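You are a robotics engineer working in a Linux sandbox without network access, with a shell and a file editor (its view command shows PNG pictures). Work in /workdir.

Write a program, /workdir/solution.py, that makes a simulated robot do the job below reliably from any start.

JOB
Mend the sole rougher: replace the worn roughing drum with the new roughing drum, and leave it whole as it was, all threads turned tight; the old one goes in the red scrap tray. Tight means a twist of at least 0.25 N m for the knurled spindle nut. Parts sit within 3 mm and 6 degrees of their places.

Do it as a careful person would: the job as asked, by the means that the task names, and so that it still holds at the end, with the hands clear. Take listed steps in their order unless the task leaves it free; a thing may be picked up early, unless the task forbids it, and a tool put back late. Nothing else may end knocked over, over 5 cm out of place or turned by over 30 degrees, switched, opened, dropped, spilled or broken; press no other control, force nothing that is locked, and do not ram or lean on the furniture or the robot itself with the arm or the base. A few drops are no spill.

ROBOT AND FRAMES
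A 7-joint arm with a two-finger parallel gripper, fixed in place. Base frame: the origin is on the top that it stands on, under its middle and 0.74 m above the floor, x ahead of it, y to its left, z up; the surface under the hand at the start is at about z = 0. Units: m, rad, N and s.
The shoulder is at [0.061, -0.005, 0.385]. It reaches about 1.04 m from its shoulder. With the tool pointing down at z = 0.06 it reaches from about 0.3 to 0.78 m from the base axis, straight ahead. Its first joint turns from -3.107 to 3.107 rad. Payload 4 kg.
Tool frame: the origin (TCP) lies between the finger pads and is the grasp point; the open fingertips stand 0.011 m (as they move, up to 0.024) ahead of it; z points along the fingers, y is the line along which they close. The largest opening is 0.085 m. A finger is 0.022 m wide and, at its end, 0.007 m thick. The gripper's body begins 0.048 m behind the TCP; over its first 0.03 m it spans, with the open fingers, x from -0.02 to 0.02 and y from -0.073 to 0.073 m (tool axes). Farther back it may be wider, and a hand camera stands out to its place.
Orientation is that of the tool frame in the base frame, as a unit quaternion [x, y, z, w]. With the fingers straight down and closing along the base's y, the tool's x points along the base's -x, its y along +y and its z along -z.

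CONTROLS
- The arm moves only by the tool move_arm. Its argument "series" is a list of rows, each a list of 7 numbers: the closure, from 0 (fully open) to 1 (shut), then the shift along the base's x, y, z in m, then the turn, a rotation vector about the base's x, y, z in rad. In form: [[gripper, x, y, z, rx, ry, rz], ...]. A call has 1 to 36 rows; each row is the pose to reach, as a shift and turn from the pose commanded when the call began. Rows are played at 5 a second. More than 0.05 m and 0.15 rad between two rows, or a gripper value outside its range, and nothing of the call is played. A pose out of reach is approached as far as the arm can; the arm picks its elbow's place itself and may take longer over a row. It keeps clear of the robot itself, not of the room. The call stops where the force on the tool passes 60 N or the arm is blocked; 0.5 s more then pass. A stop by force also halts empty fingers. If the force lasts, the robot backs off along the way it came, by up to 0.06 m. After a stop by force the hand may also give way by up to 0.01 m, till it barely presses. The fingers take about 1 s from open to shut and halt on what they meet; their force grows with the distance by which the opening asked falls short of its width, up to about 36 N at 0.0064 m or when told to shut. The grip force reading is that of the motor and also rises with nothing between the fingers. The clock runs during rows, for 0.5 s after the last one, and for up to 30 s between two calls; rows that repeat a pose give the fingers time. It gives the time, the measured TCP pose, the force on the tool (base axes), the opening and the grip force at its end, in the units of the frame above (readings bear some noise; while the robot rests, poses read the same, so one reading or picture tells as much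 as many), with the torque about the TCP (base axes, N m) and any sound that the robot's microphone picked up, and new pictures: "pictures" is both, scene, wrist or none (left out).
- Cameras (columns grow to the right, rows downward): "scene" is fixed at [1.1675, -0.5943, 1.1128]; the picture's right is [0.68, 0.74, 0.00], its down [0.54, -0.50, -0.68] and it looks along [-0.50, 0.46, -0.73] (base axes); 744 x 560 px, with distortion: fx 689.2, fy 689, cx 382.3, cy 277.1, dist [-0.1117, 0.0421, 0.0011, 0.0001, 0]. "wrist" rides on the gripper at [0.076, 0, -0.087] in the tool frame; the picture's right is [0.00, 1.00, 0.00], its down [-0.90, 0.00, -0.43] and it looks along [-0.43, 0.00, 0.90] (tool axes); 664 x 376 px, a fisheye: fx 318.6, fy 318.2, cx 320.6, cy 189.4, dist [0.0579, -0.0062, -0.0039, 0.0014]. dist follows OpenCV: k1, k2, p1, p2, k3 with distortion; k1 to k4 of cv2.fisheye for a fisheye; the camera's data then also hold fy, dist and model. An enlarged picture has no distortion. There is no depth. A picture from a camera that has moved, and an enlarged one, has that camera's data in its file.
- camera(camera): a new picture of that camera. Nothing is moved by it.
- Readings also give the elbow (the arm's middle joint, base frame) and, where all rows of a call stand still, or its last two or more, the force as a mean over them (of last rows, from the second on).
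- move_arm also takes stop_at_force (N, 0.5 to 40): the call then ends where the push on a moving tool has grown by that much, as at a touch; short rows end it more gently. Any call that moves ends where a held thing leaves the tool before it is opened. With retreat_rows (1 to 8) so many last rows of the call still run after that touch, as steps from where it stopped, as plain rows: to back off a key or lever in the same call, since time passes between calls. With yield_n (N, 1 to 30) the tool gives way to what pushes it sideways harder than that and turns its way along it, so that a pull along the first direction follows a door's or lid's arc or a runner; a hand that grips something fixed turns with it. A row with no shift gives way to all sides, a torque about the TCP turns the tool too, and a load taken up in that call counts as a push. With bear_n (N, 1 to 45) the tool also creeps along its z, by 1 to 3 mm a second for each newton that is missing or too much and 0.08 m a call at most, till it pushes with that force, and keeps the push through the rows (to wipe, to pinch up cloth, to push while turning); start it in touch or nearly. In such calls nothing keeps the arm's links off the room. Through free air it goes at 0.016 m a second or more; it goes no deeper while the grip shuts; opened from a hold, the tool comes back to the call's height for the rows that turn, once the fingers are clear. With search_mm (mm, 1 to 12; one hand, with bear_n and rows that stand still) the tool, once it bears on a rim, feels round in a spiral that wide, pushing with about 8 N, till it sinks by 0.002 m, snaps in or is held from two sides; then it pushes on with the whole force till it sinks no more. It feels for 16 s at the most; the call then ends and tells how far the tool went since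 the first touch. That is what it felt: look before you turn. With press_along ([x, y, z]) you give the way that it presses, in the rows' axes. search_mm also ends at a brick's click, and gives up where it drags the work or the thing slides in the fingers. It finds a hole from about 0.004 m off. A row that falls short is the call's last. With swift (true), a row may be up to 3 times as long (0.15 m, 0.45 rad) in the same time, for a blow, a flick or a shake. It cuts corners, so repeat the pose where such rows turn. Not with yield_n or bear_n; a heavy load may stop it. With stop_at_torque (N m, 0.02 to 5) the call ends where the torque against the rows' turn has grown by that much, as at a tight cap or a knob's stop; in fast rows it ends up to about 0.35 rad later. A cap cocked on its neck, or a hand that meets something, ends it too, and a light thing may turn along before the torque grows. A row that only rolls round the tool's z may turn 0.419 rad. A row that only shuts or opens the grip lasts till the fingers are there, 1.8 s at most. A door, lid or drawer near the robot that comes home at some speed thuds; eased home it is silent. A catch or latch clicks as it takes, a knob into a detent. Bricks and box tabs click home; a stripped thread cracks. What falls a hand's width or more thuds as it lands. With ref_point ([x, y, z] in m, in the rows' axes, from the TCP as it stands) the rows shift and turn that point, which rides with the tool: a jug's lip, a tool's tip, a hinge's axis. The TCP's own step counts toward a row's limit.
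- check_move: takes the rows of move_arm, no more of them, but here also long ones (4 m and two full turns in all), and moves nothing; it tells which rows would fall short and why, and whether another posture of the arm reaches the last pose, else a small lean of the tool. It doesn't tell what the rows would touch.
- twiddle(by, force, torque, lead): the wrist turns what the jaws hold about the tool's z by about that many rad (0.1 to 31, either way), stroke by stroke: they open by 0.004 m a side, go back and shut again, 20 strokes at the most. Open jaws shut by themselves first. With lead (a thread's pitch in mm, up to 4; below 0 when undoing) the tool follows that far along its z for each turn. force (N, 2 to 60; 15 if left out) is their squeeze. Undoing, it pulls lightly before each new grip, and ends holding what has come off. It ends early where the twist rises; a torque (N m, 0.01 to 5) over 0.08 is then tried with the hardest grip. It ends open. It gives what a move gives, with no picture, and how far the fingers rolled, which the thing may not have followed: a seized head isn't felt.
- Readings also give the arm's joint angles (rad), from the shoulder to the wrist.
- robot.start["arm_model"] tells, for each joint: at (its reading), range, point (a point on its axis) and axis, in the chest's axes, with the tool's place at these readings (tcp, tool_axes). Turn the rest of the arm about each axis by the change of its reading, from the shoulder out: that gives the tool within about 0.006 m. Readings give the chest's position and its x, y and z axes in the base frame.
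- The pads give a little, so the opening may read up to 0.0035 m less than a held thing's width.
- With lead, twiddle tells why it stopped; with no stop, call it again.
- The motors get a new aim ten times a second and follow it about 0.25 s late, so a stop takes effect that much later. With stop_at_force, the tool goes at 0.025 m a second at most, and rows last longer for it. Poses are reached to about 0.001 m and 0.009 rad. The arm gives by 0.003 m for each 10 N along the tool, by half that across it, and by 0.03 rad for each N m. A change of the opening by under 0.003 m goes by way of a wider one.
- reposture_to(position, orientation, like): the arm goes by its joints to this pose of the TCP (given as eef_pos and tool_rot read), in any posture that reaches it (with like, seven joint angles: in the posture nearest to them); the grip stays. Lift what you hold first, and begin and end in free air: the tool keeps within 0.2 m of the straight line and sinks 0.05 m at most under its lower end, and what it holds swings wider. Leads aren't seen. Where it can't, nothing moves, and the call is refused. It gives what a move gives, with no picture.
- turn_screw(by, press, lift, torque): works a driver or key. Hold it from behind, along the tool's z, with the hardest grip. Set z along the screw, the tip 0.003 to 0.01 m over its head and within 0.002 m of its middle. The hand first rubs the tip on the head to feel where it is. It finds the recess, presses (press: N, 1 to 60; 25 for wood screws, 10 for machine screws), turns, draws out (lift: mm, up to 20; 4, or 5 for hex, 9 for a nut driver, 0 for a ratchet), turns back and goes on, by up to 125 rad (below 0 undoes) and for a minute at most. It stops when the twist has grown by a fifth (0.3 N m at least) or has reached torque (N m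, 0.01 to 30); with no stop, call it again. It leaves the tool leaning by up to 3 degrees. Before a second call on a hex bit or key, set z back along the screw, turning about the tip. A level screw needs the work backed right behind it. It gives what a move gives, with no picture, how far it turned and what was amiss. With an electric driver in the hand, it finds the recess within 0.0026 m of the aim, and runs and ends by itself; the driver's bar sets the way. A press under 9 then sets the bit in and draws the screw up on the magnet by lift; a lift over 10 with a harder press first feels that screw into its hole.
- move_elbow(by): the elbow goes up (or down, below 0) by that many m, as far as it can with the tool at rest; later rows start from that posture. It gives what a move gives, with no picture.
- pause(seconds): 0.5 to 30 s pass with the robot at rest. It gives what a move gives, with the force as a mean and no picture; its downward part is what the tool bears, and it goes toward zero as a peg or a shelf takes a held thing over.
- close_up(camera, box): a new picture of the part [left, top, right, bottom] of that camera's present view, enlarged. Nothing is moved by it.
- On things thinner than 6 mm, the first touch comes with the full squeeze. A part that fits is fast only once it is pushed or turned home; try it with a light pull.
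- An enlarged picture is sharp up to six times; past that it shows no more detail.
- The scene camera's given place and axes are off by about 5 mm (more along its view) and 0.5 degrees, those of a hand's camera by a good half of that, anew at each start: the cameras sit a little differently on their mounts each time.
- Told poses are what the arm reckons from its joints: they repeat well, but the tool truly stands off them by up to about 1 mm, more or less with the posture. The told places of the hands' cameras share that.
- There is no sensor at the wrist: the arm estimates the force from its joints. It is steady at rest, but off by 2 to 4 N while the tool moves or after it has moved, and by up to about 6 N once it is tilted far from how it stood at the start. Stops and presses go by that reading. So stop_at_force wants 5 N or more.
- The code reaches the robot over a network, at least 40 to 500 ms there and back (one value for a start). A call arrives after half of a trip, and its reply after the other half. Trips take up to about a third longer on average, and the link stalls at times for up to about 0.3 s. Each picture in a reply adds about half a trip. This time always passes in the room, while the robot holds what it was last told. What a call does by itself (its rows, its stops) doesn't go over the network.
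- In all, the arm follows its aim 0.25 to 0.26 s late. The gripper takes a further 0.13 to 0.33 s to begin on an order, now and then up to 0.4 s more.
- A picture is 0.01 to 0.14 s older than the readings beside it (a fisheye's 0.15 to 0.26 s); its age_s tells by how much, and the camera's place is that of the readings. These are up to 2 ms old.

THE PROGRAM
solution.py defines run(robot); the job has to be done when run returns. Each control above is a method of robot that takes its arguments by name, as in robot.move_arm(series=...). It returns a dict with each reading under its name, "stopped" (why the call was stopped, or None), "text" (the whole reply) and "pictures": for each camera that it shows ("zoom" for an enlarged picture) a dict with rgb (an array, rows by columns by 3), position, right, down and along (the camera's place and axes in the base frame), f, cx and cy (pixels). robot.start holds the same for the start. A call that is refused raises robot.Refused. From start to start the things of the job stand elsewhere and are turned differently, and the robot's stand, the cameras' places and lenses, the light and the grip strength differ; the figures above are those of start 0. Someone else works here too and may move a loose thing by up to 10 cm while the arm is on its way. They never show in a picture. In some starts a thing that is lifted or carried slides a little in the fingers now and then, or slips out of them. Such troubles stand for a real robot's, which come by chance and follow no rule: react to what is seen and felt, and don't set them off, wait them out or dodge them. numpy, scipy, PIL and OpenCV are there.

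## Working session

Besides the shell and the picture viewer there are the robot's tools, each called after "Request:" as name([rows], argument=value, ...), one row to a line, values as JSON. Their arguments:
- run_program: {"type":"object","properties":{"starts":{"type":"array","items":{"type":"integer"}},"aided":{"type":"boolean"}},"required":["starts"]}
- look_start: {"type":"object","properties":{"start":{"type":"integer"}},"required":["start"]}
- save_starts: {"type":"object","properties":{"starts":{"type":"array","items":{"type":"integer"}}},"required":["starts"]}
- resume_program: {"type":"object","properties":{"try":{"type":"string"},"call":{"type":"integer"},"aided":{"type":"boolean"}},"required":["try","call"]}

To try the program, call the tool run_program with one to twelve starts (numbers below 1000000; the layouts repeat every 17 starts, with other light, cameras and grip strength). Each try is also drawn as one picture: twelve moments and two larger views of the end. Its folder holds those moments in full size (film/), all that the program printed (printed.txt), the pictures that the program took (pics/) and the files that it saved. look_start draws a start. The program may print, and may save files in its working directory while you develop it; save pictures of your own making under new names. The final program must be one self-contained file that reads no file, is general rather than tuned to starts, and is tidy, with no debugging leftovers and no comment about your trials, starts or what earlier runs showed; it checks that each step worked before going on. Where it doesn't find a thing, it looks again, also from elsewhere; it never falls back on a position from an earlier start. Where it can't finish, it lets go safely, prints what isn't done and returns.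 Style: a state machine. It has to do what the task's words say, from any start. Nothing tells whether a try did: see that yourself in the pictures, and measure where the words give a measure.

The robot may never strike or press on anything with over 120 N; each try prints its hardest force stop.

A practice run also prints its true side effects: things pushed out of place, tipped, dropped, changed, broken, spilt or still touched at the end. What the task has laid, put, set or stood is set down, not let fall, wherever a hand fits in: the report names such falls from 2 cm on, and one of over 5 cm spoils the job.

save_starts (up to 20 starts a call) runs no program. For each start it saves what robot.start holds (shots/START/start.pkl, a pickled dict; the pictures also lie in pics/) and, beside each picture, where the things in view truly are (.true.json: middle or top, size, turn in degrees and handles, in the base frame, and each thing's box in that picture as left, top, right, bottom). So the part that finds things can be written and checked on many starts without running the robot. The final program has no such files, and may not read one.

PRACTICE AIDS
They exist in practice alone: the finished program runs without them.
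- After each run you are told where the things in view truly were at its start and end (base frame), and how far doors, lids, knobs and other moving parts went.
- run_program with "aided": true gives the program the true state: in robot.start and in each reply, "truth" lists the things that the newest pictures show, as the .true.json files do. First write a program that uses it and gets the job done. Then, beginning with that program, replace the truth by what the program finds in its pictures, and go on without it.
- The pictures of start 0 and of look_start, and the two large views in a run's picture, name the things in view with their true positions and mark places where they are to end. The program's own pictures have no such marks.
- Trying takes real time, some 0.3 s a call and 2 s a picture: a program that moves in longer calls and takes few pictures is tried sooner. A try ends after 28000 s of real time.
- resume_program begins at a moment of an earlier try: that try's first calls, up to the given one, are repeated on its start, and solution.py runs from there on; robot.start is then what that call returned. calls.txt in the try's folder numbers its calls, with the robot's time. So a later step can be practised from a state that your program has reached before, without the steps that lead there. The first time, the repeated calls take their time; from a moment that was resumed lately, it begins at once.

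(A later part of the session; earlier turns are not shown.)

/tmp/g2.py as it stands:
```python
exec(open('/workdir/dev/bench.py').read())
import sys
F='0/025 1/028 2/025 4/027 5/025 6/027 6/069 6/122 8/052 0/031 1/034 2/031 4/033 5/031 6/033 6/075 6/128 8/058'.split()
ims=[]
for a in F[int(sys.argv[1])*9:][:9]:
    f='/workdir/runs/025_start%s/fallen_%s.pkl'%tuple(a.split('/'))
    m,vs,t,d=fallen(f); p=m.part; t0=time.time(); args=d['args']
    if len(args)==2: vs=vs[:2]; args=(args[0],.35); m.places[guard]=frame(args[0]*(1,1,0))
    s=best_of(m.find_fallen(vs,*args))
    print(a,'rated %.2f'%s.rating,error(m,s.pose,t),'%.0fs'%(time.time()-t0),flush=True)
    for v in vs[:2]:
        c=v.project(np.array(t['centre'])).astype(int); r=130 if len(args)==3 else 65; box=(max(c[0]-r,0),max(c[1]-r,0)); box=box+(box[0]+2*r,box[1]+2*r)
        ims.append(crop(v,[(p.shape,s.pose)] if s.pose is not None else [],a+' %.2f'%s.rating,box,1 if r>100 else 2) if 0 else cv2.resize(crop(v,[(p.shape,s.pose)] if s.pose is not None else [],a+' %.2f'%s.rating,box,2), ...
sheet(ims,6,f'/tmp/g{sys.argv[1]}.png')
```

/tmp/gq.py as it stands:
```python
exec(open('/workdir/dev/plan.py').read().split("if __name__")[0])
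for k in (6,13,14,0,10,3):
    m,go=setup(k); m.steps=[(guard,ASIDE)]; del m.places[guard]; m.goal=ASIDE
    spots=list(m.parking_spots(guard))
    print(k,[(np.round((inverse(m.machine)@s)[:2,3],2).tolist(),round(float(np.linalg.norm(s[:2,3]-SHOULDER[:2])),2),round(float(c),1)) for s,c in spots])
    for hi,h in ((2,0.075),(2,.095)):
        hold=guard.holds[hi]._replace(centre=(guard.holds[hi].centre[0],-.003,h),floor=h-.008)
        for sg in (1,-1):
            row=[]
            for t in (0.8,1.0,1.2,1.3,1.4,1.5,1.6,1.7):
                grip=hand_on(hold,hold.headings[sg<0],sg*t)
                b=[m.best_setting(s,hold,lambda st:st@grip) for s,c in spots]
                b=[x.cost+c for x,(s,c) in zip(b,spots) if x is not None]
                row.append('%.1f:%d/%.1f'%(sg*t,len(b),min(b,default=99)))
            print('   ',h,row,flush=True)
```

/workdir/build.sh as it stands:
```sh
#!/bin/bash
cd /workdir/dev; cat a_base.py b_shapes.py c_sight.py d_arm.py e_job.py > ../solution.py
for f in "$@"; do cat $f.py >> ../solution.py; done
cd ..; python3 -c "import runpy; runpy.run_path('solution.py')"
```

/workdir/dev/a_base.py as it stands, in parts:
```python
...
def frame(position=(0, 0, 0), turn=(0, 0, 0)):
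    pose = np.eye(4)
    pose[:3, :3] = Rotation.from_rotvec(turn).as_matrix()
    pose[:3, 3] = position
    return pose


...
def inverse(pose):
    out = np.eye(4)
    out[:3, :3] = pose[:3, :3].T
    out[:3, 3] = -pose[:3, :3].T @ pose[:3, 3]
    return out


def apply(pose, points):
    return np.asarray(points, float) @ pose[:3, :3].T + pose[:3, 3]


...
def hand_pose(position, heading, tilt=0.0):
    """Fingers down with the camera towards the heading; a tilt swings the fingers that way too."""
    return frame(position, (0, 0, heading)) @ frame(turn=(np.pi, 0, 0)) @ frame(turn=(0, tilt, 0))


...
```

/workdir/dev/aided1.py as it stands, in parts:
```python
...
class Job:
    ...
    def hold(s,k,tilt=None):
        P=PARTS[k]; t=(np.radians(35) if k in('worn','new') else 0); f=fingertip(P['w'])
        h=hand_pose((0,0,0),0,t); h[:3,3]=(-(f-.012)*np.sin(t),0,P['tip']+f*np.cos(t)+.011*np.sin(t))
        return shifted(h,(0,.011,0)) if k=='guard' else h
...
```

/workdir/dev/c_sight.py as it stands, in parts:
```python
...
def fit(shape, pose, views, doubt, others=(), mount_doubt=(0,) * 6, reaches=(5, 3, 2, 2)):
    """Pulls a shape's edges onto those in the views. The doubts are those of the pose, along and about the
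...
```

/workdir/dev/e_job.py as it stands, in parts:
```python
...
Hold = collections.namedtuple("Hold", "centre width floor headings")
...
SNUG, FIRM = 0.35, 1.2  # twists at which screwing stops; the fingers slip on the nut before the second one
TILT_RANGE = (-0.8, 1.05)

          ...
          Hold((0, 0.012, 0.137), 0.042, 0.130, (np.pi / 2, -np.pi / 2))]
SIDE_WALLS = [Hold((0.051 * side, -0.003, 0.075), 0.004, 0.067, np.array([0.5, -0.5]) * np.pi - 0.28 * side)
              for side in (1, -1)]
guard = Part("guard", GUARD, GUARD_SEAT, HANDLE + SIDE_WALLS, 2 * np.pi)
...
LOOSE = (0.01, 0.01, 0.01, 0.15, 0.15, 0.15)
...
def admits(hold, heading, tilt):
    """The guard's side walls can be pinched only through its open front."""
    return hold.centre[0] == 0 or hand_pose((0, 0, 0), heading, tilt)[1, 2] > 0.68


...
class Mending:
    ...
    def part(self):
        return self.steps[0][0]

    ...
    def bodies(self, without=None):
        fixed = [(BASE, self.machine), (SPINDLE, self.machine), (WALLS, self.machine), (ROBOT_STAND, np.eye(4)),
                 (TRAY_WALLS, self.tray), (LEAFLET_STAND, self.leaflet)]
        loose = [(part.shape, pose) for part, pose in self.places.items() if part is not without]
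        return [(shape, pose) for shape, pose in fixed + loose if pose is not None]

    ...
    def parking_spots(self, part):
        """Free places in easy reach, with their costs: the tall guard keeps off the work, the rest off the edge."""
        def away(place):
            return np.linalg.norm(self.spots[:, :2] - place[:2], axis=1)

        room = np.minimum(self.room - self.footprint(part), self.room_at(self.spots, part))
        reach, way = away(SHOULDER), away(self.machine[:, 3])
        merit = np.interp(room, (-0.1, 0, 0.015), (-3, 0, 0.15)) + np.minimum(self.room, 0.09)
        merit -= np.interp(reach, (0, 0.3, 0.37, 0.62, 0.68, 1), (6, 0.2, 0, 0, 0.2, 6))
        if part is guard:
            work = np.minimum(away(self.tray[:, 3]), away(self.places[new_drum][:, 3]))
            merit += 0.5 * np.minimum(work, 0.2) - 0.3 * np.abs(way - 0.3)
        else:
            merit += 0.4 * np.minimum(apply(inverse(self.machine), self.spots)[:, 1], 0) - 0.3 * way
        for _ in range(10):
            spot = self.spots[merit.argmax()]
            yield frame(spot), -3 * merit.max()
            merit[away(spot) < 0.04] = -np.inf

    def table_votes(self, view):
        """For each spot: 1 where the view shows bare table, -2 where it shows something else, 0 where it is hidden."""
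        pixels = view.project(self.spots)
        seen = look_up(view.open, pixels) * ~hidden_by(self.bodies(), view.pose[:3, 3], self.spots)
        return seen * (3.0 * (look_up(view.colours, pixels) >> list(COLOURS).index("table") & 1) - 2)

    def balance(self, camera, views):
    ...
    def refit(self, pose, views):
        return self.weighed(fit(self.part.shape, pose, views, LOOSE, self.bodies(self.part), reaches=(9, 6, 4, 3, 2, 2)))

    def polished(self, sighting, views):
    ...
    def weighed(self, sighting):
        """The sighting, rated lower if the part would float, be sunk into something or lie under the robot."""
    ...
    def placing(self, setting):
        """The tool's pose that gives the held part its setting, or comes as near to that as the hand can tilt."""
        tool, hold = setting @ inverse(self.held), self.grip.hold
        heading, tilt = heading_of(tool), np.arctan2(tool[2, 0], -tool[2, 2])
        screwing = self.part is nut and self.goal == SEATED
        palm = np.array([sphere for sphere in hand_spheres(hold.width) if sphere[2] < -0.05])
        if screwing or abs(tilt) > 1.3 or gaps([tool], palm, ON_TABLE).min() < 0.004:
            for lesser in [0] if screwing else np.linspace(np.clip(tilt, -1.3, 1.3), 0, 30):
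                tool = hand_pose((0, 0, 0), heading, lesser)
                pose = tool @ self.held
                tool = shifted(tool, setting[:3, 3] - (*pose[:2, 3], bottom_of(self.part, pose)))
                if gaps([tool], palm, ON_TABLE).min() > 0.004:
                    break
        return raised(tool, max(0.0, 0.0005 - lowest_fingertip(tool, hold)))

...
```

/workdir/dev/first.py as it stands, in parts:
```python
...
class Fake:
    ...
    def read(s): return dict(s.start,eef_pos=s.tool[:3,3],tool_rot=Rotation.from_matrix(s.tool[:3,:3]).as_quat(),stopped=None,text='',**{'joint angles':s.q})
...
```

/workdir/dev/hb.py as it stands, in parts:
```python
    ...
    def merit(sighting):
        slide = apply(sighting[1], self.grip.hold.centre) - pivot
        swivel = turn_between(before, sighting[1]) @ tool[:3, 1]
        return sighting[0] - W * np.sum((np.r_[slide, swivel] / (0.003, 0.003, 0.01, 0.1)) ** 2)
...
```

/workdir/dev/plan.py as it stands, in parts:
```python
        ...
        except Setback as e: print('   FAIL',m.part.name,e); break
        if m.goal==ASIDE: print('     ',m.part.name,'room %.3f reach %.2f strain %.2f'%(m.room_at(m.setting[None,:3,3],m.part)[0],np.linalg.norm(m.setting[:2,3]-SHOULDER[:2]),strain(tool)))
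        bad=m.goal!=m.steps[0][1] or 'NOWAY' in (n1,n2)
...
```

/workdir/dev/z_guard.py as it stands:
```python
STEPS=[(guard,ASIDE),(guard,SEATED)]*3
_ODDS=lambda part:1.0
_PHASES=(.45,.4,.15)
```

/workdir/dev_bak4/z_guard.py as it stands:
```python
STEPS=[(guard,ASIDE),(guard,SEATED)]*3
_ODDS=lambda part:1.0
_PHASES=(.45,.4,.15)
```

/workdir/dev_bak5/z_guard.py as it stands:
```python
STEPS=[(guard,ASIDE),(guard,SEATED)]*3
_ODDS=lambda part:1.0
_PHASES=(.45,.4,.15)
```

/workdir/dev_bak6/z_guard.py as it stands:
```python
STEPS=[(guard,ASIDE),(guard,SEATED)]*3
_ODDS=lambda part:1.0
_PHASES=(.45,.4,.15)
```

```bash
cd /workdir && python3 - <<'E'
p='dev/e_job.py'; s=open(p).read()
old=s[s.index("        if part is guard:\n            work ="):s.index("    def table_votes")]
new='''        merit += 0.4 * np.minimum(apply(inverse(self.machine), self.spots)[:, 1], 0)
        if part is guard:
            work = np.minimum(away(self.tray[:, 3]), away(self.places[new_drum][:, 3]))
            merit += 0.5 * np.minimum(work, 0.2) - 0.3 * np.abs(way - 0.3)
        else:
            merit -= 0.3 * way
        for _ in range(10):
            spot = self.spots[merit.argmax()]
            yield frame(spot), -3 * merit.max()
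            merit[away(spot) < (0.08 if part is guard else 0.04)] = -np.inf

'''
s=s.replace(old,new)
s=s.replace('"""Free places in easy reach, with their costs: the tall guard keeps off the work, the rest off the edge."""','"""Free places in easy reach and off the table\'s edge, with their costs; the tall guard keeps off the work."""')
open(p,'w').write(s)
E
sed -i 's/hold.headings\[sg<0\]/hold.headings[int(sg<0)]/' /tmp/gq.py; OMP_NUM_THREADS=1 timeout 200 python3 /tmp/gq.py; cat /tmp/g0.txt
```

```text
6 [([-0.25, -0.15], 0.37, -0.8), ([-0.17, -0.15], 0.4, -0.8), ([-0.33, -0.15], 0.36, -0.7), ([-0.21, -0.08], 0.32, -0.4), ([0.25, -0.09], 0.68, -0.2), ([-0.29, -0.08], 0.29, 0.1), ([-0.09, -0.16], 0.45, 0.2), ([-0.01, -0.16], 0.51, 0.3), ([-0.37, -0.08], 0.29, 0.9), ([0.31, -0.03], 0.71, 1.8)]
    0.075 ['0.8:5/0.6', '1.0:5/0.7', '1.2:5/1.0', '1.3:3/1.0', '1.4:3/2.0', '1.5:1/2.3', '1.6:1/2.3', '1.7:0/99.0']
    0.075 ['-0.8:10/-0.5', '-1.0:10/-0.2', '-1.2:10/0.1', '-1.3:9/0.2', '-1.4:0/99.0', '-1.5:0/99.0', '-1.6:0/99.0', '-1.7:0/99.0']
    0.095 ['0.8:6/0.6', '1.0:5/0.7', '1.2:5/1.0', '1.3:3/1.0', '1.4:3/1.0', '1.5:3/2.3', '1.6:1/2.3', '1.7:0/99.0']
    0.095 ['-0.8:10/-0.5', '-1.0:10/-0.2', '-1.2:10/0.1', '-1.3:9/0.3', '-1.4:8/0.8', '-1.5:0/99.0', '-1.6:0/99.0', '-1.7:0/99.0']
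13 [([-0.25, -0.15], 0.37, -0.8), ([-0.17, -0.15], 0.4, -0.8), ([-0.33, -0.15], 0.36, -0.7), ([-0.21, -0.08], 0.32, -0.4), ([-0.29, -0.08], 0.29, 0.1), ([-0.09, -0.16], 0.45, 0.2), ([-0.01, -0.16], 0.51, 0.3), ([0.07, -0.16], 0.56, 0.4), ([-0.37, -0.08], 0.29, 0.9), ([0.31, 0.13], 0.67, 1.5)]
    0.075 ['0.8:5/0.8', '1.0:5/1.1', '1.2:5/1.2', '1.3:3/1.9', '1.4:3/2.0', '1.5:2/2.0', '1.6:2/1.9', '1.7:0/99.0']
    0.075 ['-0.8:10/-0.5', '-1.0:10/-0.2', '-1.2:9/0.1', '-1.3:9/0.2', '-1.4:0/99.0', '-1.5:0/99.0', '-1.6:0/99.0', '-1.7:0/99.0']
    0.095 ['0.8:6/0.8', '1.0:5/1.0', '1.2:5/1.1', '1.3:3/1.9', '1.4:3/2.0', '1.5:3/2.0', '1.6:2/1.9', '1.7:1/2.3']
    0.095 ['-0.8:10/-0.5', '-1.0:10/-0.2', '-1.2:10/0.1', '-1.3:9/0.3', '-1.4:6/0.8', '-1.5:0/99.0', '-1.6:0/99.0', '-1.7:0/99.0']
14 [([-0.2, -0.15], 0.37, -0.8), ([-0.28, -0.15], 0.33, -0.5), ([-0.12, -0.16], 0.43, -0.3), ([-0.21, -0.07], 0.3, -0.3), ([-0.36, -0.15], 0.31, -0.2), ([-0.04, -0.16], 0.49, 0.2), ([0.04, -0.16], 0.55, 0.3), ([0.05, 0.14], 0.46, 1.9), ([-0.04, 0.14], 0.37, 1.9), ([0.13, 0.14], 0.54, 2.0)]
    0.075 ['0.8:5/0.8', '1.0:5/1.0', '1.2:4/1.2', '1.3:3/1.2', '1.4:2/1.7', '1.5:1/5.6', '1.6:1/5.9', '1.7:0/99.0']
    0.075 ['-0.8:10/-0.7', '-1.0:10/-0.4', '-1.2:8/-0.1', '-1.3:8/0.3', '-1.4:0/99.0', '-1.5:0/99.0', '-1.6:0/99.0', '-1.7:0/99.0']
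    0.095 ['0.8:5/0.8', '1.0:5/1.0', '1.2:5/1.2', '1.3:4/1.2', '1.4:3/1.6', '1.5:2/3.4', '1.6:1/5.9', '1.7:1/6.1']
    0.095 ['-0.8:10/-0.7', '-1.0:10/-0.3', '-1.2:9/-0.1', '-1.3:8/0.3', '-1.4:8/0.4', '-1.5:0/99.0', '-1.6:0/99.0', '-1.7:0/99.0']
0 [([-0.12, -0.16], 0.33, 0.0), ([-0.04, -0.16], 0.41, 0.2), ([0.04, -0.17], 0.48, 0.3), ([0.28, -0.1], 0.7, 1.1), ([0.24, -0.18], 0.68, 1.8), ([-0.14, 0.13], 0.3, 1.8), ([0.07, 0.14], 0.5, 1.9), ([-0.06, 0.14], 0.38, 1.9), ([-0.2, -0.16], 0.27, 2.0), ([0.12, -0.19], 0.56, 2.4)]
    0.075 ['0.8:6/0.7', '1.0:6/0.8', '1.2:5/1.5', '1.3:5/1.8', '1.4:4/1.8', '1.5:4/1.8', '1.6:3/4.2', '1.7:0/99.0']
    0.075 ['-0.8:10/0.1', '-1.0:10/0.1', '-1.2:9/0.1', '-1.3:9/0.3', '-1.4:0/99.0', '-1.5:0/99.0', '-1.6:0/99.0', '-1.7:0/99.0']
    0.095 ['0.8:7/0.7', '1.0:6/0.8', '1.2:5/1.5', '1.3:5/1.8', '1.4:4/1.8', '1.5:4/1.8', '1.6:3/4.2', '1.7:3/4.2']
    0.095 ['-0.8:10/0.1', '-1.0:10/0.1', '-1.2:9/0.2', '-1.3:9/0.3', '-1.4:8/0.4', '-1.5:0/99.0', '-1.6:0/99.0', '-1.7:0/99.0']
10 [([0.17, -0.15], 0.43, -0.7), ([0.37, -0.07], 0.63, 0.3), ([0.09, -0.17], 0.35, 0.4), ([0.18, -0.07], 0.45, 0.9), ([-0.39, 0.13], 0.3, 1.5), ([0.12, 0.14], 0.48, 1.9), ([0.29, -0.07], 0.56, 2.1), ([0.01, -0.17], 0.27, 2.5), ([0.39, -0.15], 0.65, 2.5), ([0.17, 0.01], 0.46, 2.6)]
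    0.075 ['0.8:7/0.5', '1.0:7/0.7', '1.2:7/0.7', '1.3:6/0.7', '1.4:4/0.7', '1.5:3/1.4', '1.6:2/6.7', '1.7:0/99.0']
    0.075 ['-0.8:10/-0.6', '-1.0:10/-0.6', '-1.2:10/-0.6', '-1.3:9/-0.6', '-1.4:0/99.0', '-1.5:0/99.0', '-1.6:0/99.0', '-1.7:0/99.0']
    0.095 ['0.8:7/0.4', '1.0:7/0.7', '1.2:7/0.7', '1.3:6/0.7', '1.4:5/0.7', '1.5:5/0.9', '1.6:2/6.7', '1.7:3/5.8']
    0.095 ['-0.8:10/-0.6', '-1.0:10/-0.6', '-1.2:10/-0.6', '-1.3:10/-0.6', '-1.4:10/-0.6', '-1.5:0/99.0', '-1.6:0/99.0', '-1.7:0/99.0']
3 [([-0.17, -0.15], 0.66, -0.4), ([-0.21, 0.01], 0.68, -0.3), ([-0.2, 0.09], 0.68, -0.2), ([-0.2, -0.07], 0.67, -0.1), ([-0.09, -0.16], 0.58, 0.2), ([0.22, -0.16], 0.3, 0.2), ([-0.01, -0.17], 0.51, 0.4), ([0.17, 0.14], 0.33, 2.3), ([-0.25, -0.14], 0.73, 2.7), ([0.08, 0.13], 0.41, 2.9)]
    0.075 ['0.8:8/0.3', '1.0:7/0.4', '1.2:6/0.6', '1.3:6/0.6', '1.4:5/0.6', '1.5:5/1.0', '1.6:3/1.5', '1.7:0/99.0']
    0.075 ['-0.8:10/0.1', '-1.0:10/0.2', '-1.2:9/0.3', '-1.3:8/0.3', '-1.4:0/99.0', '-1.5:0/99.0', '-1.6:0/99.0', '-1.7:0/99.0']
    0.095 ['0.8:8/0.3', '1.0:8/0.4', '1.2:6/0.6', '1.3:6/0.6', '1.4:5/0.6', '1.5:5/0.9', '1.6:5/1.4', '1.7:4/1.7']
    0.095 ['-0.8:10/0.1', '-1.0:10/0.2', '-1.2:10/0.3', '-1.3:9/0.3', '-1.4:8/0.3', '-1.5:0/99.0', '-1.6:0/99.0', '-1.7:0/99.0']
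0/025 rated 0.63 (array([ 0.31, -0.61, -0.42]), np.float64(-0.08451649153261087)) 24s
1/028 rated 0.65 (array([2.3 , 0.24, 0.73]), np.float64(-0.2975367973947698)) 63s
```

View /workdir/runs/041_start506/film.png

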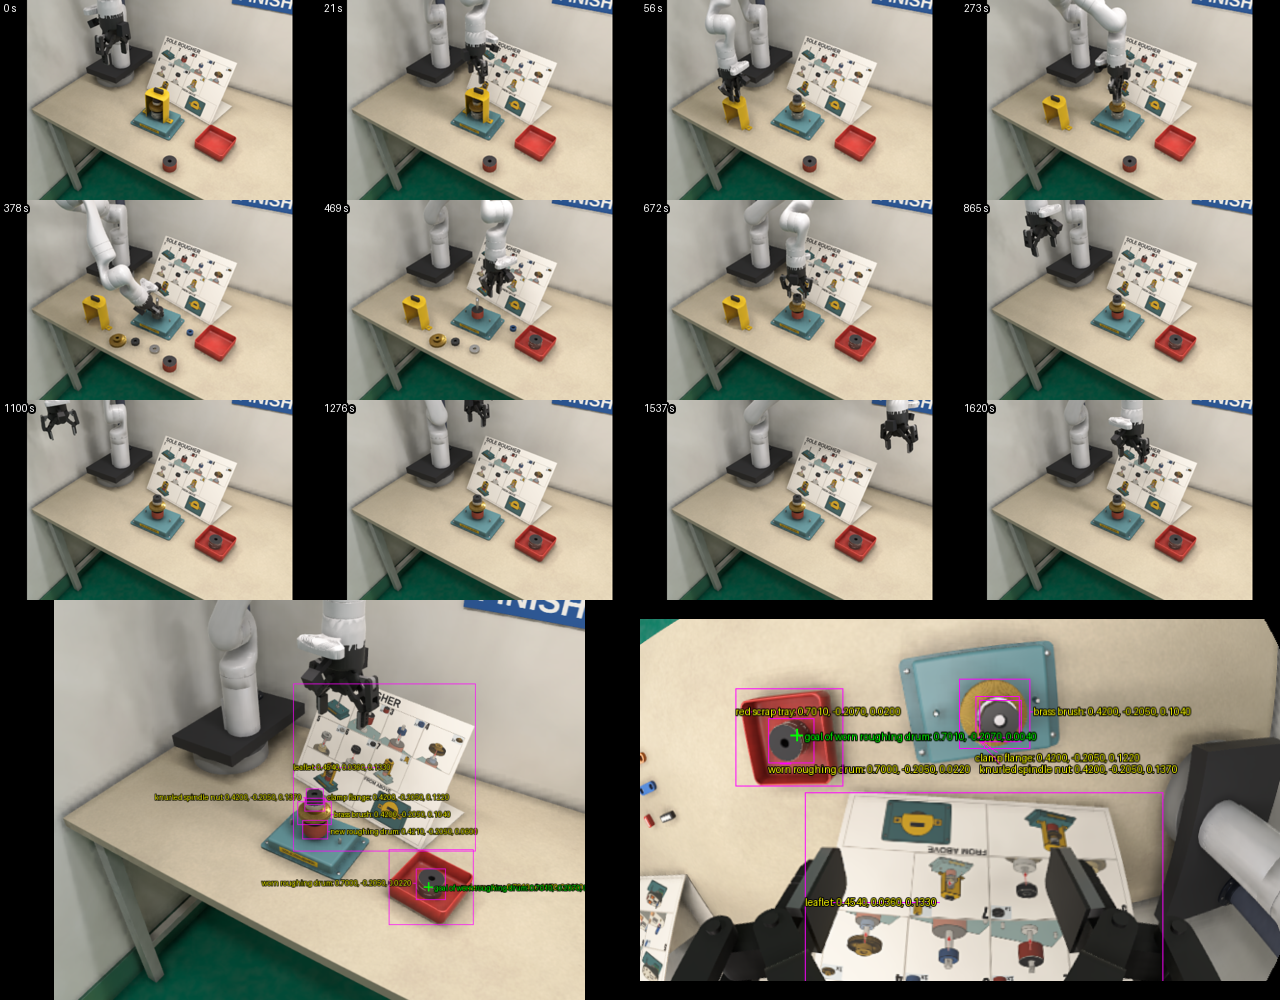

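```bash
cd /workdir && python3 - <<'E'
p='dev/e_job.py'; s=open(p).read()
def rep(a,b):
    global s
    assert a in s,a
    s=s.replace(a,b)
rep('''SIDE_WALLS = [Hold((0.051 * side, -0.003, 0.075), 0.004, 0.067, np.array([0.5, -0.5]) * np.pi - 0.28 * side)
              for side in (1, -1)]''','''SIDE_WALLS = [Hold((0.051 * side, -0.003, height), 0.004, height - 0.008, np.array([0.5, -0.5]) * np.pi - 0.28 * side)
              for side in (1, -1) for height in (0.075, 0.095)]''')
rep('''    """The guard's side walls can be pinched only through its open front."""
    return hold.centre[0] == 0 or hand_pose((0, 0, 0), heading, tilt)[1, 2] > 0.68
''','''    """The guard's side walls can be pinched only through its open front, under its lid."""
    _, inwards, upwards = hand_pose((0, 0, 0), heading, tilt)[:3, 2]
    return hold.centre[0] == 0 or inwards > 0.6 and hold.centre[2] - 0.03 * upwards / inwards < 0.107
''')
rep("TILT_RANGE = (-0.8, 1.05)","TILT_RANGE, MOST_TILT = (-0.8, 1.05), 1.4")
rep("if screwing or abs(tilt) > 1.3 or","if screwing or abs(tilt) > MOST_TILT or")
rep("np.clip(tilt, -1.3, 1.3)","np.clip(tilt, -MOST_TILT, MOST_TILT)")
old=s[s.index("        merit -= np.interp(reach,"):s.index("        for _ in range(10):\n            spot")]
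rep(old,'''        inwards = np.minimum(apply(inverse(self.machine), self.spots)[:, 1], 0)
        if part is guard:
            work = np.minimum(away(self.tray[:, 3]), away(self.places[new_drum][:, 3]))
            merit += inwards + 0.5 * np.minimum(work, 0.2) - 0.3 * np.abs(way - 0.3)
        else:
            merit += 0.4 * inwards - 0.3 * way
        near = 0.27 if part is guard else 0.3
        merit -= np.interp(reach, (0, near, near + 0.07, 0.62, 0.68, 1), (6, 0.2, 0, 0, 0.2, 6))
''')
rep('''        return self.weighed(fit(self.part.shape, pose, views, LOOSE, self.bodies(self.part), reaches=(9, 6, 4, 3, 2, 2)))
''','''        others = self.bodies(self.part)
        return self.weighed(fit(self.part.shape, pose, views, LOOSE, others, reaches=(9, 6, 4, 3, 2, 2)))
''')
open(p,'w').write(s)
E
sed -i "s/print('     ',m.part.name,'room/print('     ',m.part.name,(inverse(m.machine)@m.setting)[:2,3],'room/" dev/plan.py
OMP_NUM_THREADS=1 timeout 250 python3 dev/plan.py $(seq 0 16) > /tmp/pl.txt; grep -E "guard|==|BAD|FAIL" /tmp/pl.txt; awk '/room/{for(i=1;i<=NF;i++) if($i=="room" && $(i+1)<-0.005) print}' /tmp/pl.txt; cat /tmp/g0.txt
```

```text
== 0 [ 0.47 -0.  ] tray [0.72 0.05] drum [ 0.63 -0.12]
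      guard [-0.17 -0.15] room 0.017 reach 0.29 strain 0.48
== 1 [ 0.37 -0.  ] tray [ 0.74 -0.09] drum [ 0.51 -0.14]
      guard [0.31 0.08] room 0.020 reach 0.62 strain 0.02
== 2 [ 0.37 -0.06] tray [ 0.64 -0.07] drum [ 0.47 -0.18]
      guard [0.17 0.12] room -0.002 reach 0.48 strain 0.02
== 3 [0.53 0.  ] tray [0.33 0.  ] drum [0.43 0.14]
      guard [-0.21  0.01] room 0.020 reach 0.68 strain 0.00
== 4 [ 0.48 -0.14] tray [ 0.24 -0.23] drum [0.33 0.01]
      guard [-0.21  0.  ] room 0.020 reach 0.65 strain 0.04
== 5 [ 0.   -0.53] tray [ 0.01 -0.33] drum [ 0.2 -0.4]
      guard [ 0.24 -0.16] room 0.007 reach 0.31 strain 0.06
== 6 [ 0.42 -0.21] tray [ 0.62 -0.13] drum [ 0.56 -0.36]
      guard [-0.21 -0.1 ] room 0.024 reach 0.34 strain 0.16
== 7 [ 0.42 -0.06] tray [ 0.65 -0.04] drum [0.38 0.07]
      guard [ 0.21 -0.15] room 0.017 reach 0.61 strain 0.05
== 8 [ 0.37 -0.06] tray [ 0.69 -0.11] drum [ 0.49 -0.19]
      guard [0.21 0.08] room 0.019 reach 0.52 strain 0.01
== 9 [ 0.37 -0.06] tray [ 0.58 -0.18] drum [ 0.39 -0.17]
      guard [0.31 0.03] room 0.010 reach 0.62 strain 0.00
== 10 [0.32 0.14] tray [0.6  0.21] drum [ 0.62 -0.01]
      guard [ 0.17 -0.15] room 0.017 reach 0.43 strain 0.00
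== 11 [ 0.42 -0.15] tray [ 0.6  -0.21] drum [ 0.81 -0.2 ]
      guard [0.25 0.11] room 0.015 reach 0.61 strain 0.01
== 12 [0.32 0.14] tray [0.54 0.12] drum [ 0.54 -0.03]
      guard [0.33 0.11] room -0.001 reach 0.64 strain 0.06
== 13 [ 0.42 -0.21] tray [ 0.7  -0.21] drum [ 0.59 -0.4 ]
      guard [-0.21 -0.1 ] room 0.024 reach 0.34 strain 0.16
== 14 [ 0.47 -0.15] tray [ 0.69 -0.11] drum [ 0.64 -0.34]
      guard [-0.2  -0.11] room 0.017 reach 0.34 strain 0.13
== 15 [ 0.45 -0.16] tray [0.37 0.01] drum [ 0.51 -0.07]
      guard [-0.22  0.05] room 0.020 reach 0.62 strain 0.02
== 16 [ 0.42 -0.06] tray [ 0.69 -0.03] drum [ 0.69 -0.15]
      guard [ 0.16 -0.15] room 0.012 reach 0.56 strain 0.05
      brass brush [0.17 0.  ] room -0.007 reach 0.45 strain 0.01
0/025 rated 0.63 (array([ 0.31, -0.61, -0.42]), np.float64(-0.08451649153261087)) 24s
1/028 rated 0.65 (array([2.3 , 0.24, 0.73]), np.float64(-0.2975367973947698)) 63s
2/025 rated 0.76 (array([0.28, 0.16, 0.96]), np.float64(0.4834897149115136)) 24s
4/027 rated 0.74 (array([-1.26, -1.85, -1.03]), np.float64(0.5744195095947475)) 21s
5/025 rated 0.72 (array([ 1.59,  0.2 , -0.12]), np.float64(0.06224761954155156)) 19s
6/027 rated 0.78 (array([1.24, 1.27, 1.32]), np.float64(-0.05071900084351455)) 20s
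6/069 rated 0.77 (array([0.05, 0.03, 0.7 ]), np.float64(0.13442185271559026)) 23s
```

```bash
cd /workdir && OMP_NUM_THREADS=1 timeout 200 python3 /tmp/gp.py 0 $(seq 0 16) | awk '{print}' | grep -vE "lean 0.00 .*[0-9]+ [0-9]+ [0-9]+s"
```

```text
0 lean 1.57 yaw -0.25 hold 4 cost 1.8 gtilt 1.00 set tilt 1.00 lean 0.00 strain 0.08 1.17 NOWAY 23 0s
2 lean 1.57 yaw 1.27 hold 4 cost 7.2 gtilt 1.50 set tilt 1.40 lean 0.10 strain 0.77 0.37 27 23 0s
3 lean 1.87 yaw 0.99 hold 4 cost 9.1 gtilt 1.70 set tilt 1.40 lean 0.30 strain 0.05 0.36 9 22 0s
4 lean 1.57 yaw -0.23 hold 4 cost 8.1 gtilt 1.60 set tilt 1.40 lean 0.20 strain 0.20 0.37 13 15 0s
5 lean 1.87 yaw 0.83 hold 4 cost 10.0 gtilt 1.70 set tilt 1.40 lean 0.30 strain 0.05 0.34 8 24 0s
6 lean 1.57 yaw -0.31 hold 2 cost 19.8 gtilt 2.40 set tilt 1.40 lean 1.00 strain 0.97 1.05 38 50 1s
6 lean 1.87 yaw 1.41 hold 4 cost 8.4 gtilt 1.60 set tilt 1.40 lean 0.20 strain 0.21 0.57 31 29 1s
10 lean 1.57 yaw -0.15 hold 4 cost 7.4 gtilt 1.50 set tilt 1.40 lean 0.10 strain 0.14 0.37 9 22 1s
10 lean 1.57 yaw 1.02 hold 2 cost 10.5 gtilt -1.50 set tilt -1.30 lean 0.20 strain 0.20 0.04 12 27 1s
10 lean 1.87 yaw 0.40 hold 4 cost 14.8 gtilt -1.90 set tilt -1.35 lean 0.55 strain 0.26 0.02 15 22 1s
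13 lean 1.87 yaw 1.32 hold 2 cost 12.2 gtilt 1.80 set tilt 1.40 lean 0.40 strain 1.10 0.34 25 45 1s
13 lean 1.87 yaw 1.30 FAIL there is no place to put it
15 lean 1.87 yaw -0.81 hold 2 cost 7.5 gtilt 1.50 set tilt 1.40 lean 0.10 strain 0.23 0.78 26 25 1s
15 lean 1.87 yaw 0.10 hold 4 cost 8.5 gtilt 1.60 set tilt 1.40 lean 0.20 strain 0.10 0.36 17 26 1s
```

```bash
cd /workdir && pkill -f g2.py; sed -i 's/^STEPS=.*/STEPS=[(guard,ASIDE),(guard,SEATED)]/' dev/z_guard.py && echo "_LIMIT=260" >> dev/z_guard.py && ./build.sh z_log z_drop z_guard
```

```text
(no output)
```

Request:
run_program(starts=[0,1,2,5,6,8], aided=true)

```text
start 0: the program ran to its end; ended at 293 s after 110 calls; force stops 0; side effects: none; picture: runs/046_start0/film.png
truly, at the start (base frame, m): new roughing drum middle [0.633, -0.118, 0.018], turned -74.0 degrees; brass brush middle [0.47, -0.005, 0.104], turned 0.0 degrees; clamp flange middle [0.47, -0.005, 0.122], turned 0.0 degrees; spindle guard middle [0.47, 0.008, 0.107], turned 0.0 degrees; knurled spindle nut middle [0.47, -0.005, 0.137], turned 0.0 degrees; worn roughing drum middle [0.47, -0.005, 0.06], turned 0.0 degrees; red scrap tray top [0.721, 0.052, 0.004], turned 14.0 degrees
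truly, at the end (base frame, m): new roughing drum middle [0.633, -0.118, 0.018], turned -74.0 degrees; brass brush middle [0.47, -0.005, 0.104], turned 0.0 degrees; clamp flange middle [0.47, -0.005, 0.122], turned 0.0 degrees; spindle guard middle [0.47, 0.008, 0.107], turned 0.0 degrees; knurled spindle nut middle [0.47, -0.005, 0.137], turned 0.0 degrees; worn roughing drum middle [0.47, -0.005, 0.06], turned 0.0 degrees; red scrap tray top [0.721, 0.052, 0.004], turned 14.0 degrees; leaflet middle [0.485, 0.285, 0.133], turned 3.0 degrees; red scrap tray middle [0.721, 0.052, 0.02], turned 14.0 degrees
DROP lift guard [0.471, 0.007, 0.271] call 22 lift (guard): let fall
call 53 lower (guard): it has not come to rest in its place
DROP lift guard [0.745, -0.091, 0.185] call 77 lift (guard): let fall
The sole rougher is mended.
cpu 100

start 1: the program ran to its end; ended at 560 s after 187 calls; force stops 0; side effects: none; picture: runs/046_start1/film.png
truly, at the start (base frame, m): new roughing drum middle [0.505, -0.136, 0.018], turned -64.0 degrees; brass brush middle [0.37, -0.005, 0.104], turned 0.0 degrees; clamp flange middle [0.37, -0.005, 0.122], turned 0.0 degrees; spindle guard middle [0.37, 0.008, 0.107], turned 0.0 degrees; knurled spindle nut middle [0.37, -0.005, 0.137], turned 0.0 degrees; worn roughing drum middle [0.37, -0.005, 0.06], turned 0.0 degrees; red scrap tray top [0.742, -0.086, 0.004], turned 27.0 degrees; leaflet middle [0.36, 0.201, 0.133], turned 2.0 degrees
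truly, at the end (base frame, m): new roughing drum middle [0.503, -0.137, 0.018], turned -63.0 degrees; brass brush middle [0.37, -0.005, 0.104], turned 0.0 degrees; clamp flange middle [0.37, -0.005, 0.122], turned 0.0 degrees; spindle guard middle [0.37, 0.008, 0.107], turned 0.0 degrees; knurled spindle nut middle [0.37, -0.005, 0.137], turned 0.0 degrees; worn roughing drum middle [0.37, -0.005, 0.06], turned 0.0 degrees; red scrap tray top [0.742, -0.086, 0.004], turned 27.0 degrees; leaflet middle [0.359, 0.213, 0.133], turned 0.0 degrees
DROP lift guard [0.371, 0.007, 0.325] call 25 lift (guard): let fall
call 95 release (guard): it is not seen where it was put
DROP lift guard [0.571, 0.019, 0.196] call 121 lift (guard): let fall
call 153 release (guard): it is not seen where it was put
The sole rougher is mended.
cpu 244

start 2: the program ran to its end; ended at 999 s after 198 calls; force stops 0; side effects: ro guard on the floor; picture: runs/046_start2/film.png
truly, at the start (base frame, m): new roughing drum middle [0.466, -0.184, 0.018], turned 53.0 degrees; brass brush middle [0.37, -0.055, 0.104], turned 0.0 degrees; clamp flange middle [0.37, -0.055, 0.122], turned 0.0 degrees; spindle guard middle [0.37, -0.042, 0.107], turned 0.0 degrees; knurled spindle nut middle [0.37, -0.055, 0.137], turned 0.0 degrees; worn roughing drum middle [0.37, -0.055, 0.06], turned 0.0 degrees; red scrap tray top [0.64, -0.065, 0.004], turned 23.0 degrees; red scrap tray middle [0.64, -0.065, 0.02], turned 23.0 degrees
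truly, at the end (base frame, m): new roughing drum middle [0.466, -0.184, 0.018], turned 53.0 degrees; brass brush middle [0.37, -0.055, 0.104], turned 0.0 degrees; clamp flange middle [0.37, -0.055, 0.122], turned 0.0 degrees; spindle guard middle [-0.025, -0.606, -0.701], turned -133.0 degrees; knurled spindle nut middle [0.37, -0.055, 0.137], turned 0.0 degrees; worn roughing drum middle [0.37, -0.055, 0.06], turned 0.0 degrees; red scrap tray top [0.64, -0.065, 0.004], turned 23.0 degrees; leaflet middle [0.371, 0.216, 0.133], turned 0.0 degrees; red scrap tray middle [0.64, -0.065, 0.02], turned 23.0 degrees
DROP carry guard [0.371, -0.054, 0.325] call 22 carry (guard): let fall
The guard is nowhere to be seen.
Not done: the guard is not laid aside.
Not done: the guard is not fitted to the machine.
cpu 722

start 5: the program ran to its end; ended at 359 s after 127 calls; force stops 0; side effects: none; picture: runs/046_start5/film.png
truly, at the start (base frame, m): new roughing drum middle [0.202, -0.403, 0.018], turned -38.0 degrees; brass brush middle [0.005, -0.53, 0.104], turned 90.0 degrees; clamp flange middle [0.005, -0.53, 0.122], turned 90.0 degrees; spindle guard middle [-0.008, -0.53, 0.107], turned 90.0 degrees; knurled spindle nut middle [0.005, -0.53, 0.137], turned 90.0 degrees; worn roughing drum middle [0.005, -0.53, 0.06], turned 90.0 degrees; red scrap tray top [0.01, -0.33, 0.004], turned 100.0 degrees; red scrap tray middle [0.01, -0.33, 0.02], turned 100.0 degrees; leaflet middle [-0.24, -0.649, 0.133], turned 81.0 degrees
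truly, at the end (base frame, m): new roughing drum middle [0.202, -0.403, 0.018], turned -38.0 degrees; brass brush middle [0.005, -0.53, 0.104], turned 90.0 degrees; clamp flange middle [0.005, -0.53, 0.122], turned 90.0 degrees; spindle guard middle [-0.008, -0.53, 0.107], turned 90.0 degrees; knurled spindle nut middle [0.005, -0.53, 0.137], turned 90.0 degrees; worn roughing drum middle [0.005, -0.53, 0.06], turned 90.0 degrees; red scrap tray top [0.01, -0.33, 0.004], turned 100.0 degrees; leaflet middle [-0.268, -0.647, 0.133], turned 87.0 degrees; red scrap tray middle [0.01, -0.33, 0.02], turned 100.0 degrees
DROP lift guard [-0.007, -0.53, 0.298] call 22 lift (guard): let fall
DROP carry guard [0.132, -0.607, 0.222] call 72 carry (guard): let fall
The sole rougher is mended.
cpu 180

start 6: the program crashed; ended at 1268 s after 260 calls; force stops 0; side effects: ro guard on the floor; picture: runs/046_start6/film.png
truly, at the start (base frame, m): new roughing drum middle [0.564, -0.363, 0.018], turned 69.0 degrees; brass brush middle [0.42, -0.205, 0.104], turned 0.0 degrees; clamp flange middle [0.42, -0.205, 0.122], turned 0.0 degrees; spindle guard middle [0.42, -0.192, 0.107], turned 0.0 degrees; knurled spindle nut middle [0.42, -0.205, 0.137], turned 0.0 degrees; worn roughing drum middle [0.42, -0.205, 0.06], turned 0.0 degrees; red scrap tray top [0.616, -0.127, 0.004], turned 36.0 degrees; leaflet middle [0.495, 0.122, 0.133], turned -3.0 degrees; red scrap tray middle [0.616, -0.127, 0.02], turned 36.0 degrees
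truly, at the end (base frame, m): new roughing drum middle [0.564, -0.363, 0.018], turned 69.0 degrees; brass brush middle [0.42, -0.205, 0.104], turned 0.0 degrees; clamp flange middle [0.42, -0.205, 0.122], turned 0.0 degrees; knurled spindle nut middle [0.42, -0.205, 0.137], turned 0.0 degrees; worn roughing drum middle [0.42, -0.205, 0.06], turned 0.0 degrees; red scrap tray top [0.616, -0.127, 0.004], turned 36.0 degrees; red scrap tray middle [0.616, -0.127, 0.02], turned 36.0 degrees; leaflet middle [0.495, 0.122, 0.133], turned -3.0 degrees
DROP carry guard [0.388, -0.242, 0.314] call 26 carry (guard): let fall
call 139 grasp (guard): the fingers have not closed on it
call 161 grasp (guard): the fingers have not closed on it
Traceback (most recent call last):
  File "solution.py", line 1581, in run
    _run0(robot)
    ~~~~~^^^^^^^
  File "solution.py", line 1552, in run
    tap=_Tap(robot); _hook(tap); m=Mending(tap); m.run(); tap.say('END',m.steps==[]); print('cpu %.0f'%_time.process_time())
                                                 ~~~~~^^
  File "solution.py", line 868, in run
    state = getattr(self, state.name.lower())()
  File "solution.py", line 1528, in g
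    r=f(self,*a,**k)
  File "solution.py", line 1462, in hunt
    found.append(self.examine(pose))
                 ~~~~~~~~~~~~^^^^^^
  File "solution.py", line 1140, in examine
    views = [self.look_over(middle, middle[2] + part.shape.radius + 0.09, roll) for roll in (1.3, 0, -1.3)]
             ~~~~~~~~~~~~~~^^^^^^^^^^^^^^^^^^^^^^^^^^^^^^^^^^^^^^^^^^^^^^^^^^^^
  File "solution.py", line 977, in look_over
    self.travel(tool)
    ~~~~~~~~~~~^^^^^^
  File "solution.py", line 967, in travel
    self.arm.travel(target, ON_TABLE + self.bodies(), load)
    ~~~~~~~~~~~~~~~^^^^^^^^^^^^^^^^^^^^^^^^^^^^^^^^^^^^^^^^
  File "solution.py", line 736, in travel
    self.follow(self.route(target, spheres, bodies))
    ~~~~~~~~~~~^^^^^^^^^^^^^^^^^^^^^^^^^^^^^^^^^^^^^
  File "solution.py", line 725, in follow
    self.order("move_elbow", by=0.3)
    ~~~~~~~~~~^^^^^^^^^^^^^^^^^^^^^^
  File "solution.py", line 618, in order
    self.reading = getattr(self.robot, control)(**arguments)
                   ~~~~~~~~~~~~~~~~~~~~~~~~~~~~^^^^^^^^^^^^^
  File "solution.py", line 1512, in call
    assert s.n<_LIMIT,'too many calls'
           ^^^^^^^^^^
AssertionError: too many calls

start 8: the program ran to its end; ended at 300 s after 107 calls; force stops 0; side effects: none; picture: runs/046_start8/film.png
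truly, at the start (base frame, m): new roughing drum middle [0.493, -0.186, 0.018], turned 62.0 degrees; brass brush middle [0.37, -0.055, 0.104], turned 0.0 degrees; clamp flange middle [0.37, -0.055, 0.122], turned 0.0 degrees; spindle guard middle [0.37, -0.042, 0.107], turned 0.0 degrees; knurled spindle nut middle [0.37, -0.055, 0.137], turned 0.0 degrees; worn roughing drum middle [0.37, -0.055, 0.06], turned 0.0 degrees; red scrap tray top [0.687, -0.109, 0.004], turned -142.0 degrees; leaflet middle [0.34, 0.198, 0.133], turned 10.0 degrees
truly, at the end (base frame, m): new roughing drum middle [0.493, -0.186, 0.018], turned 62.0 degrees; brass brush middle [0.37, -0.055, 0.104], turned 0.0 degrees; clamp flange middle [0.37, -0.055, 0.122], turned 0.0 degrees; spindle guard middle [0.37, -0.042, 0.107], turned 0.0 degrees; knurled spindle nut middle [0.37, -0.055, 0.137], turned 0.0 degrees; worn roughing drum middle [0.37, -0.055, 0.06], turned 0.0 degrees; red scrap tray top [0.689, -0.112, 0.004], turned -144.0 degrees; leaflet middle [0.34, 0.198, 0.133], turned 10.0 degrees
DROP lower guard [0.63, 0.056, 0.17] call 28 lower (guard): let fall
DROP carry guard [0.513, -0.012, 0.29] call 52 carry (guard): let fall
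The sole rougher is mended.
cpu 99
```

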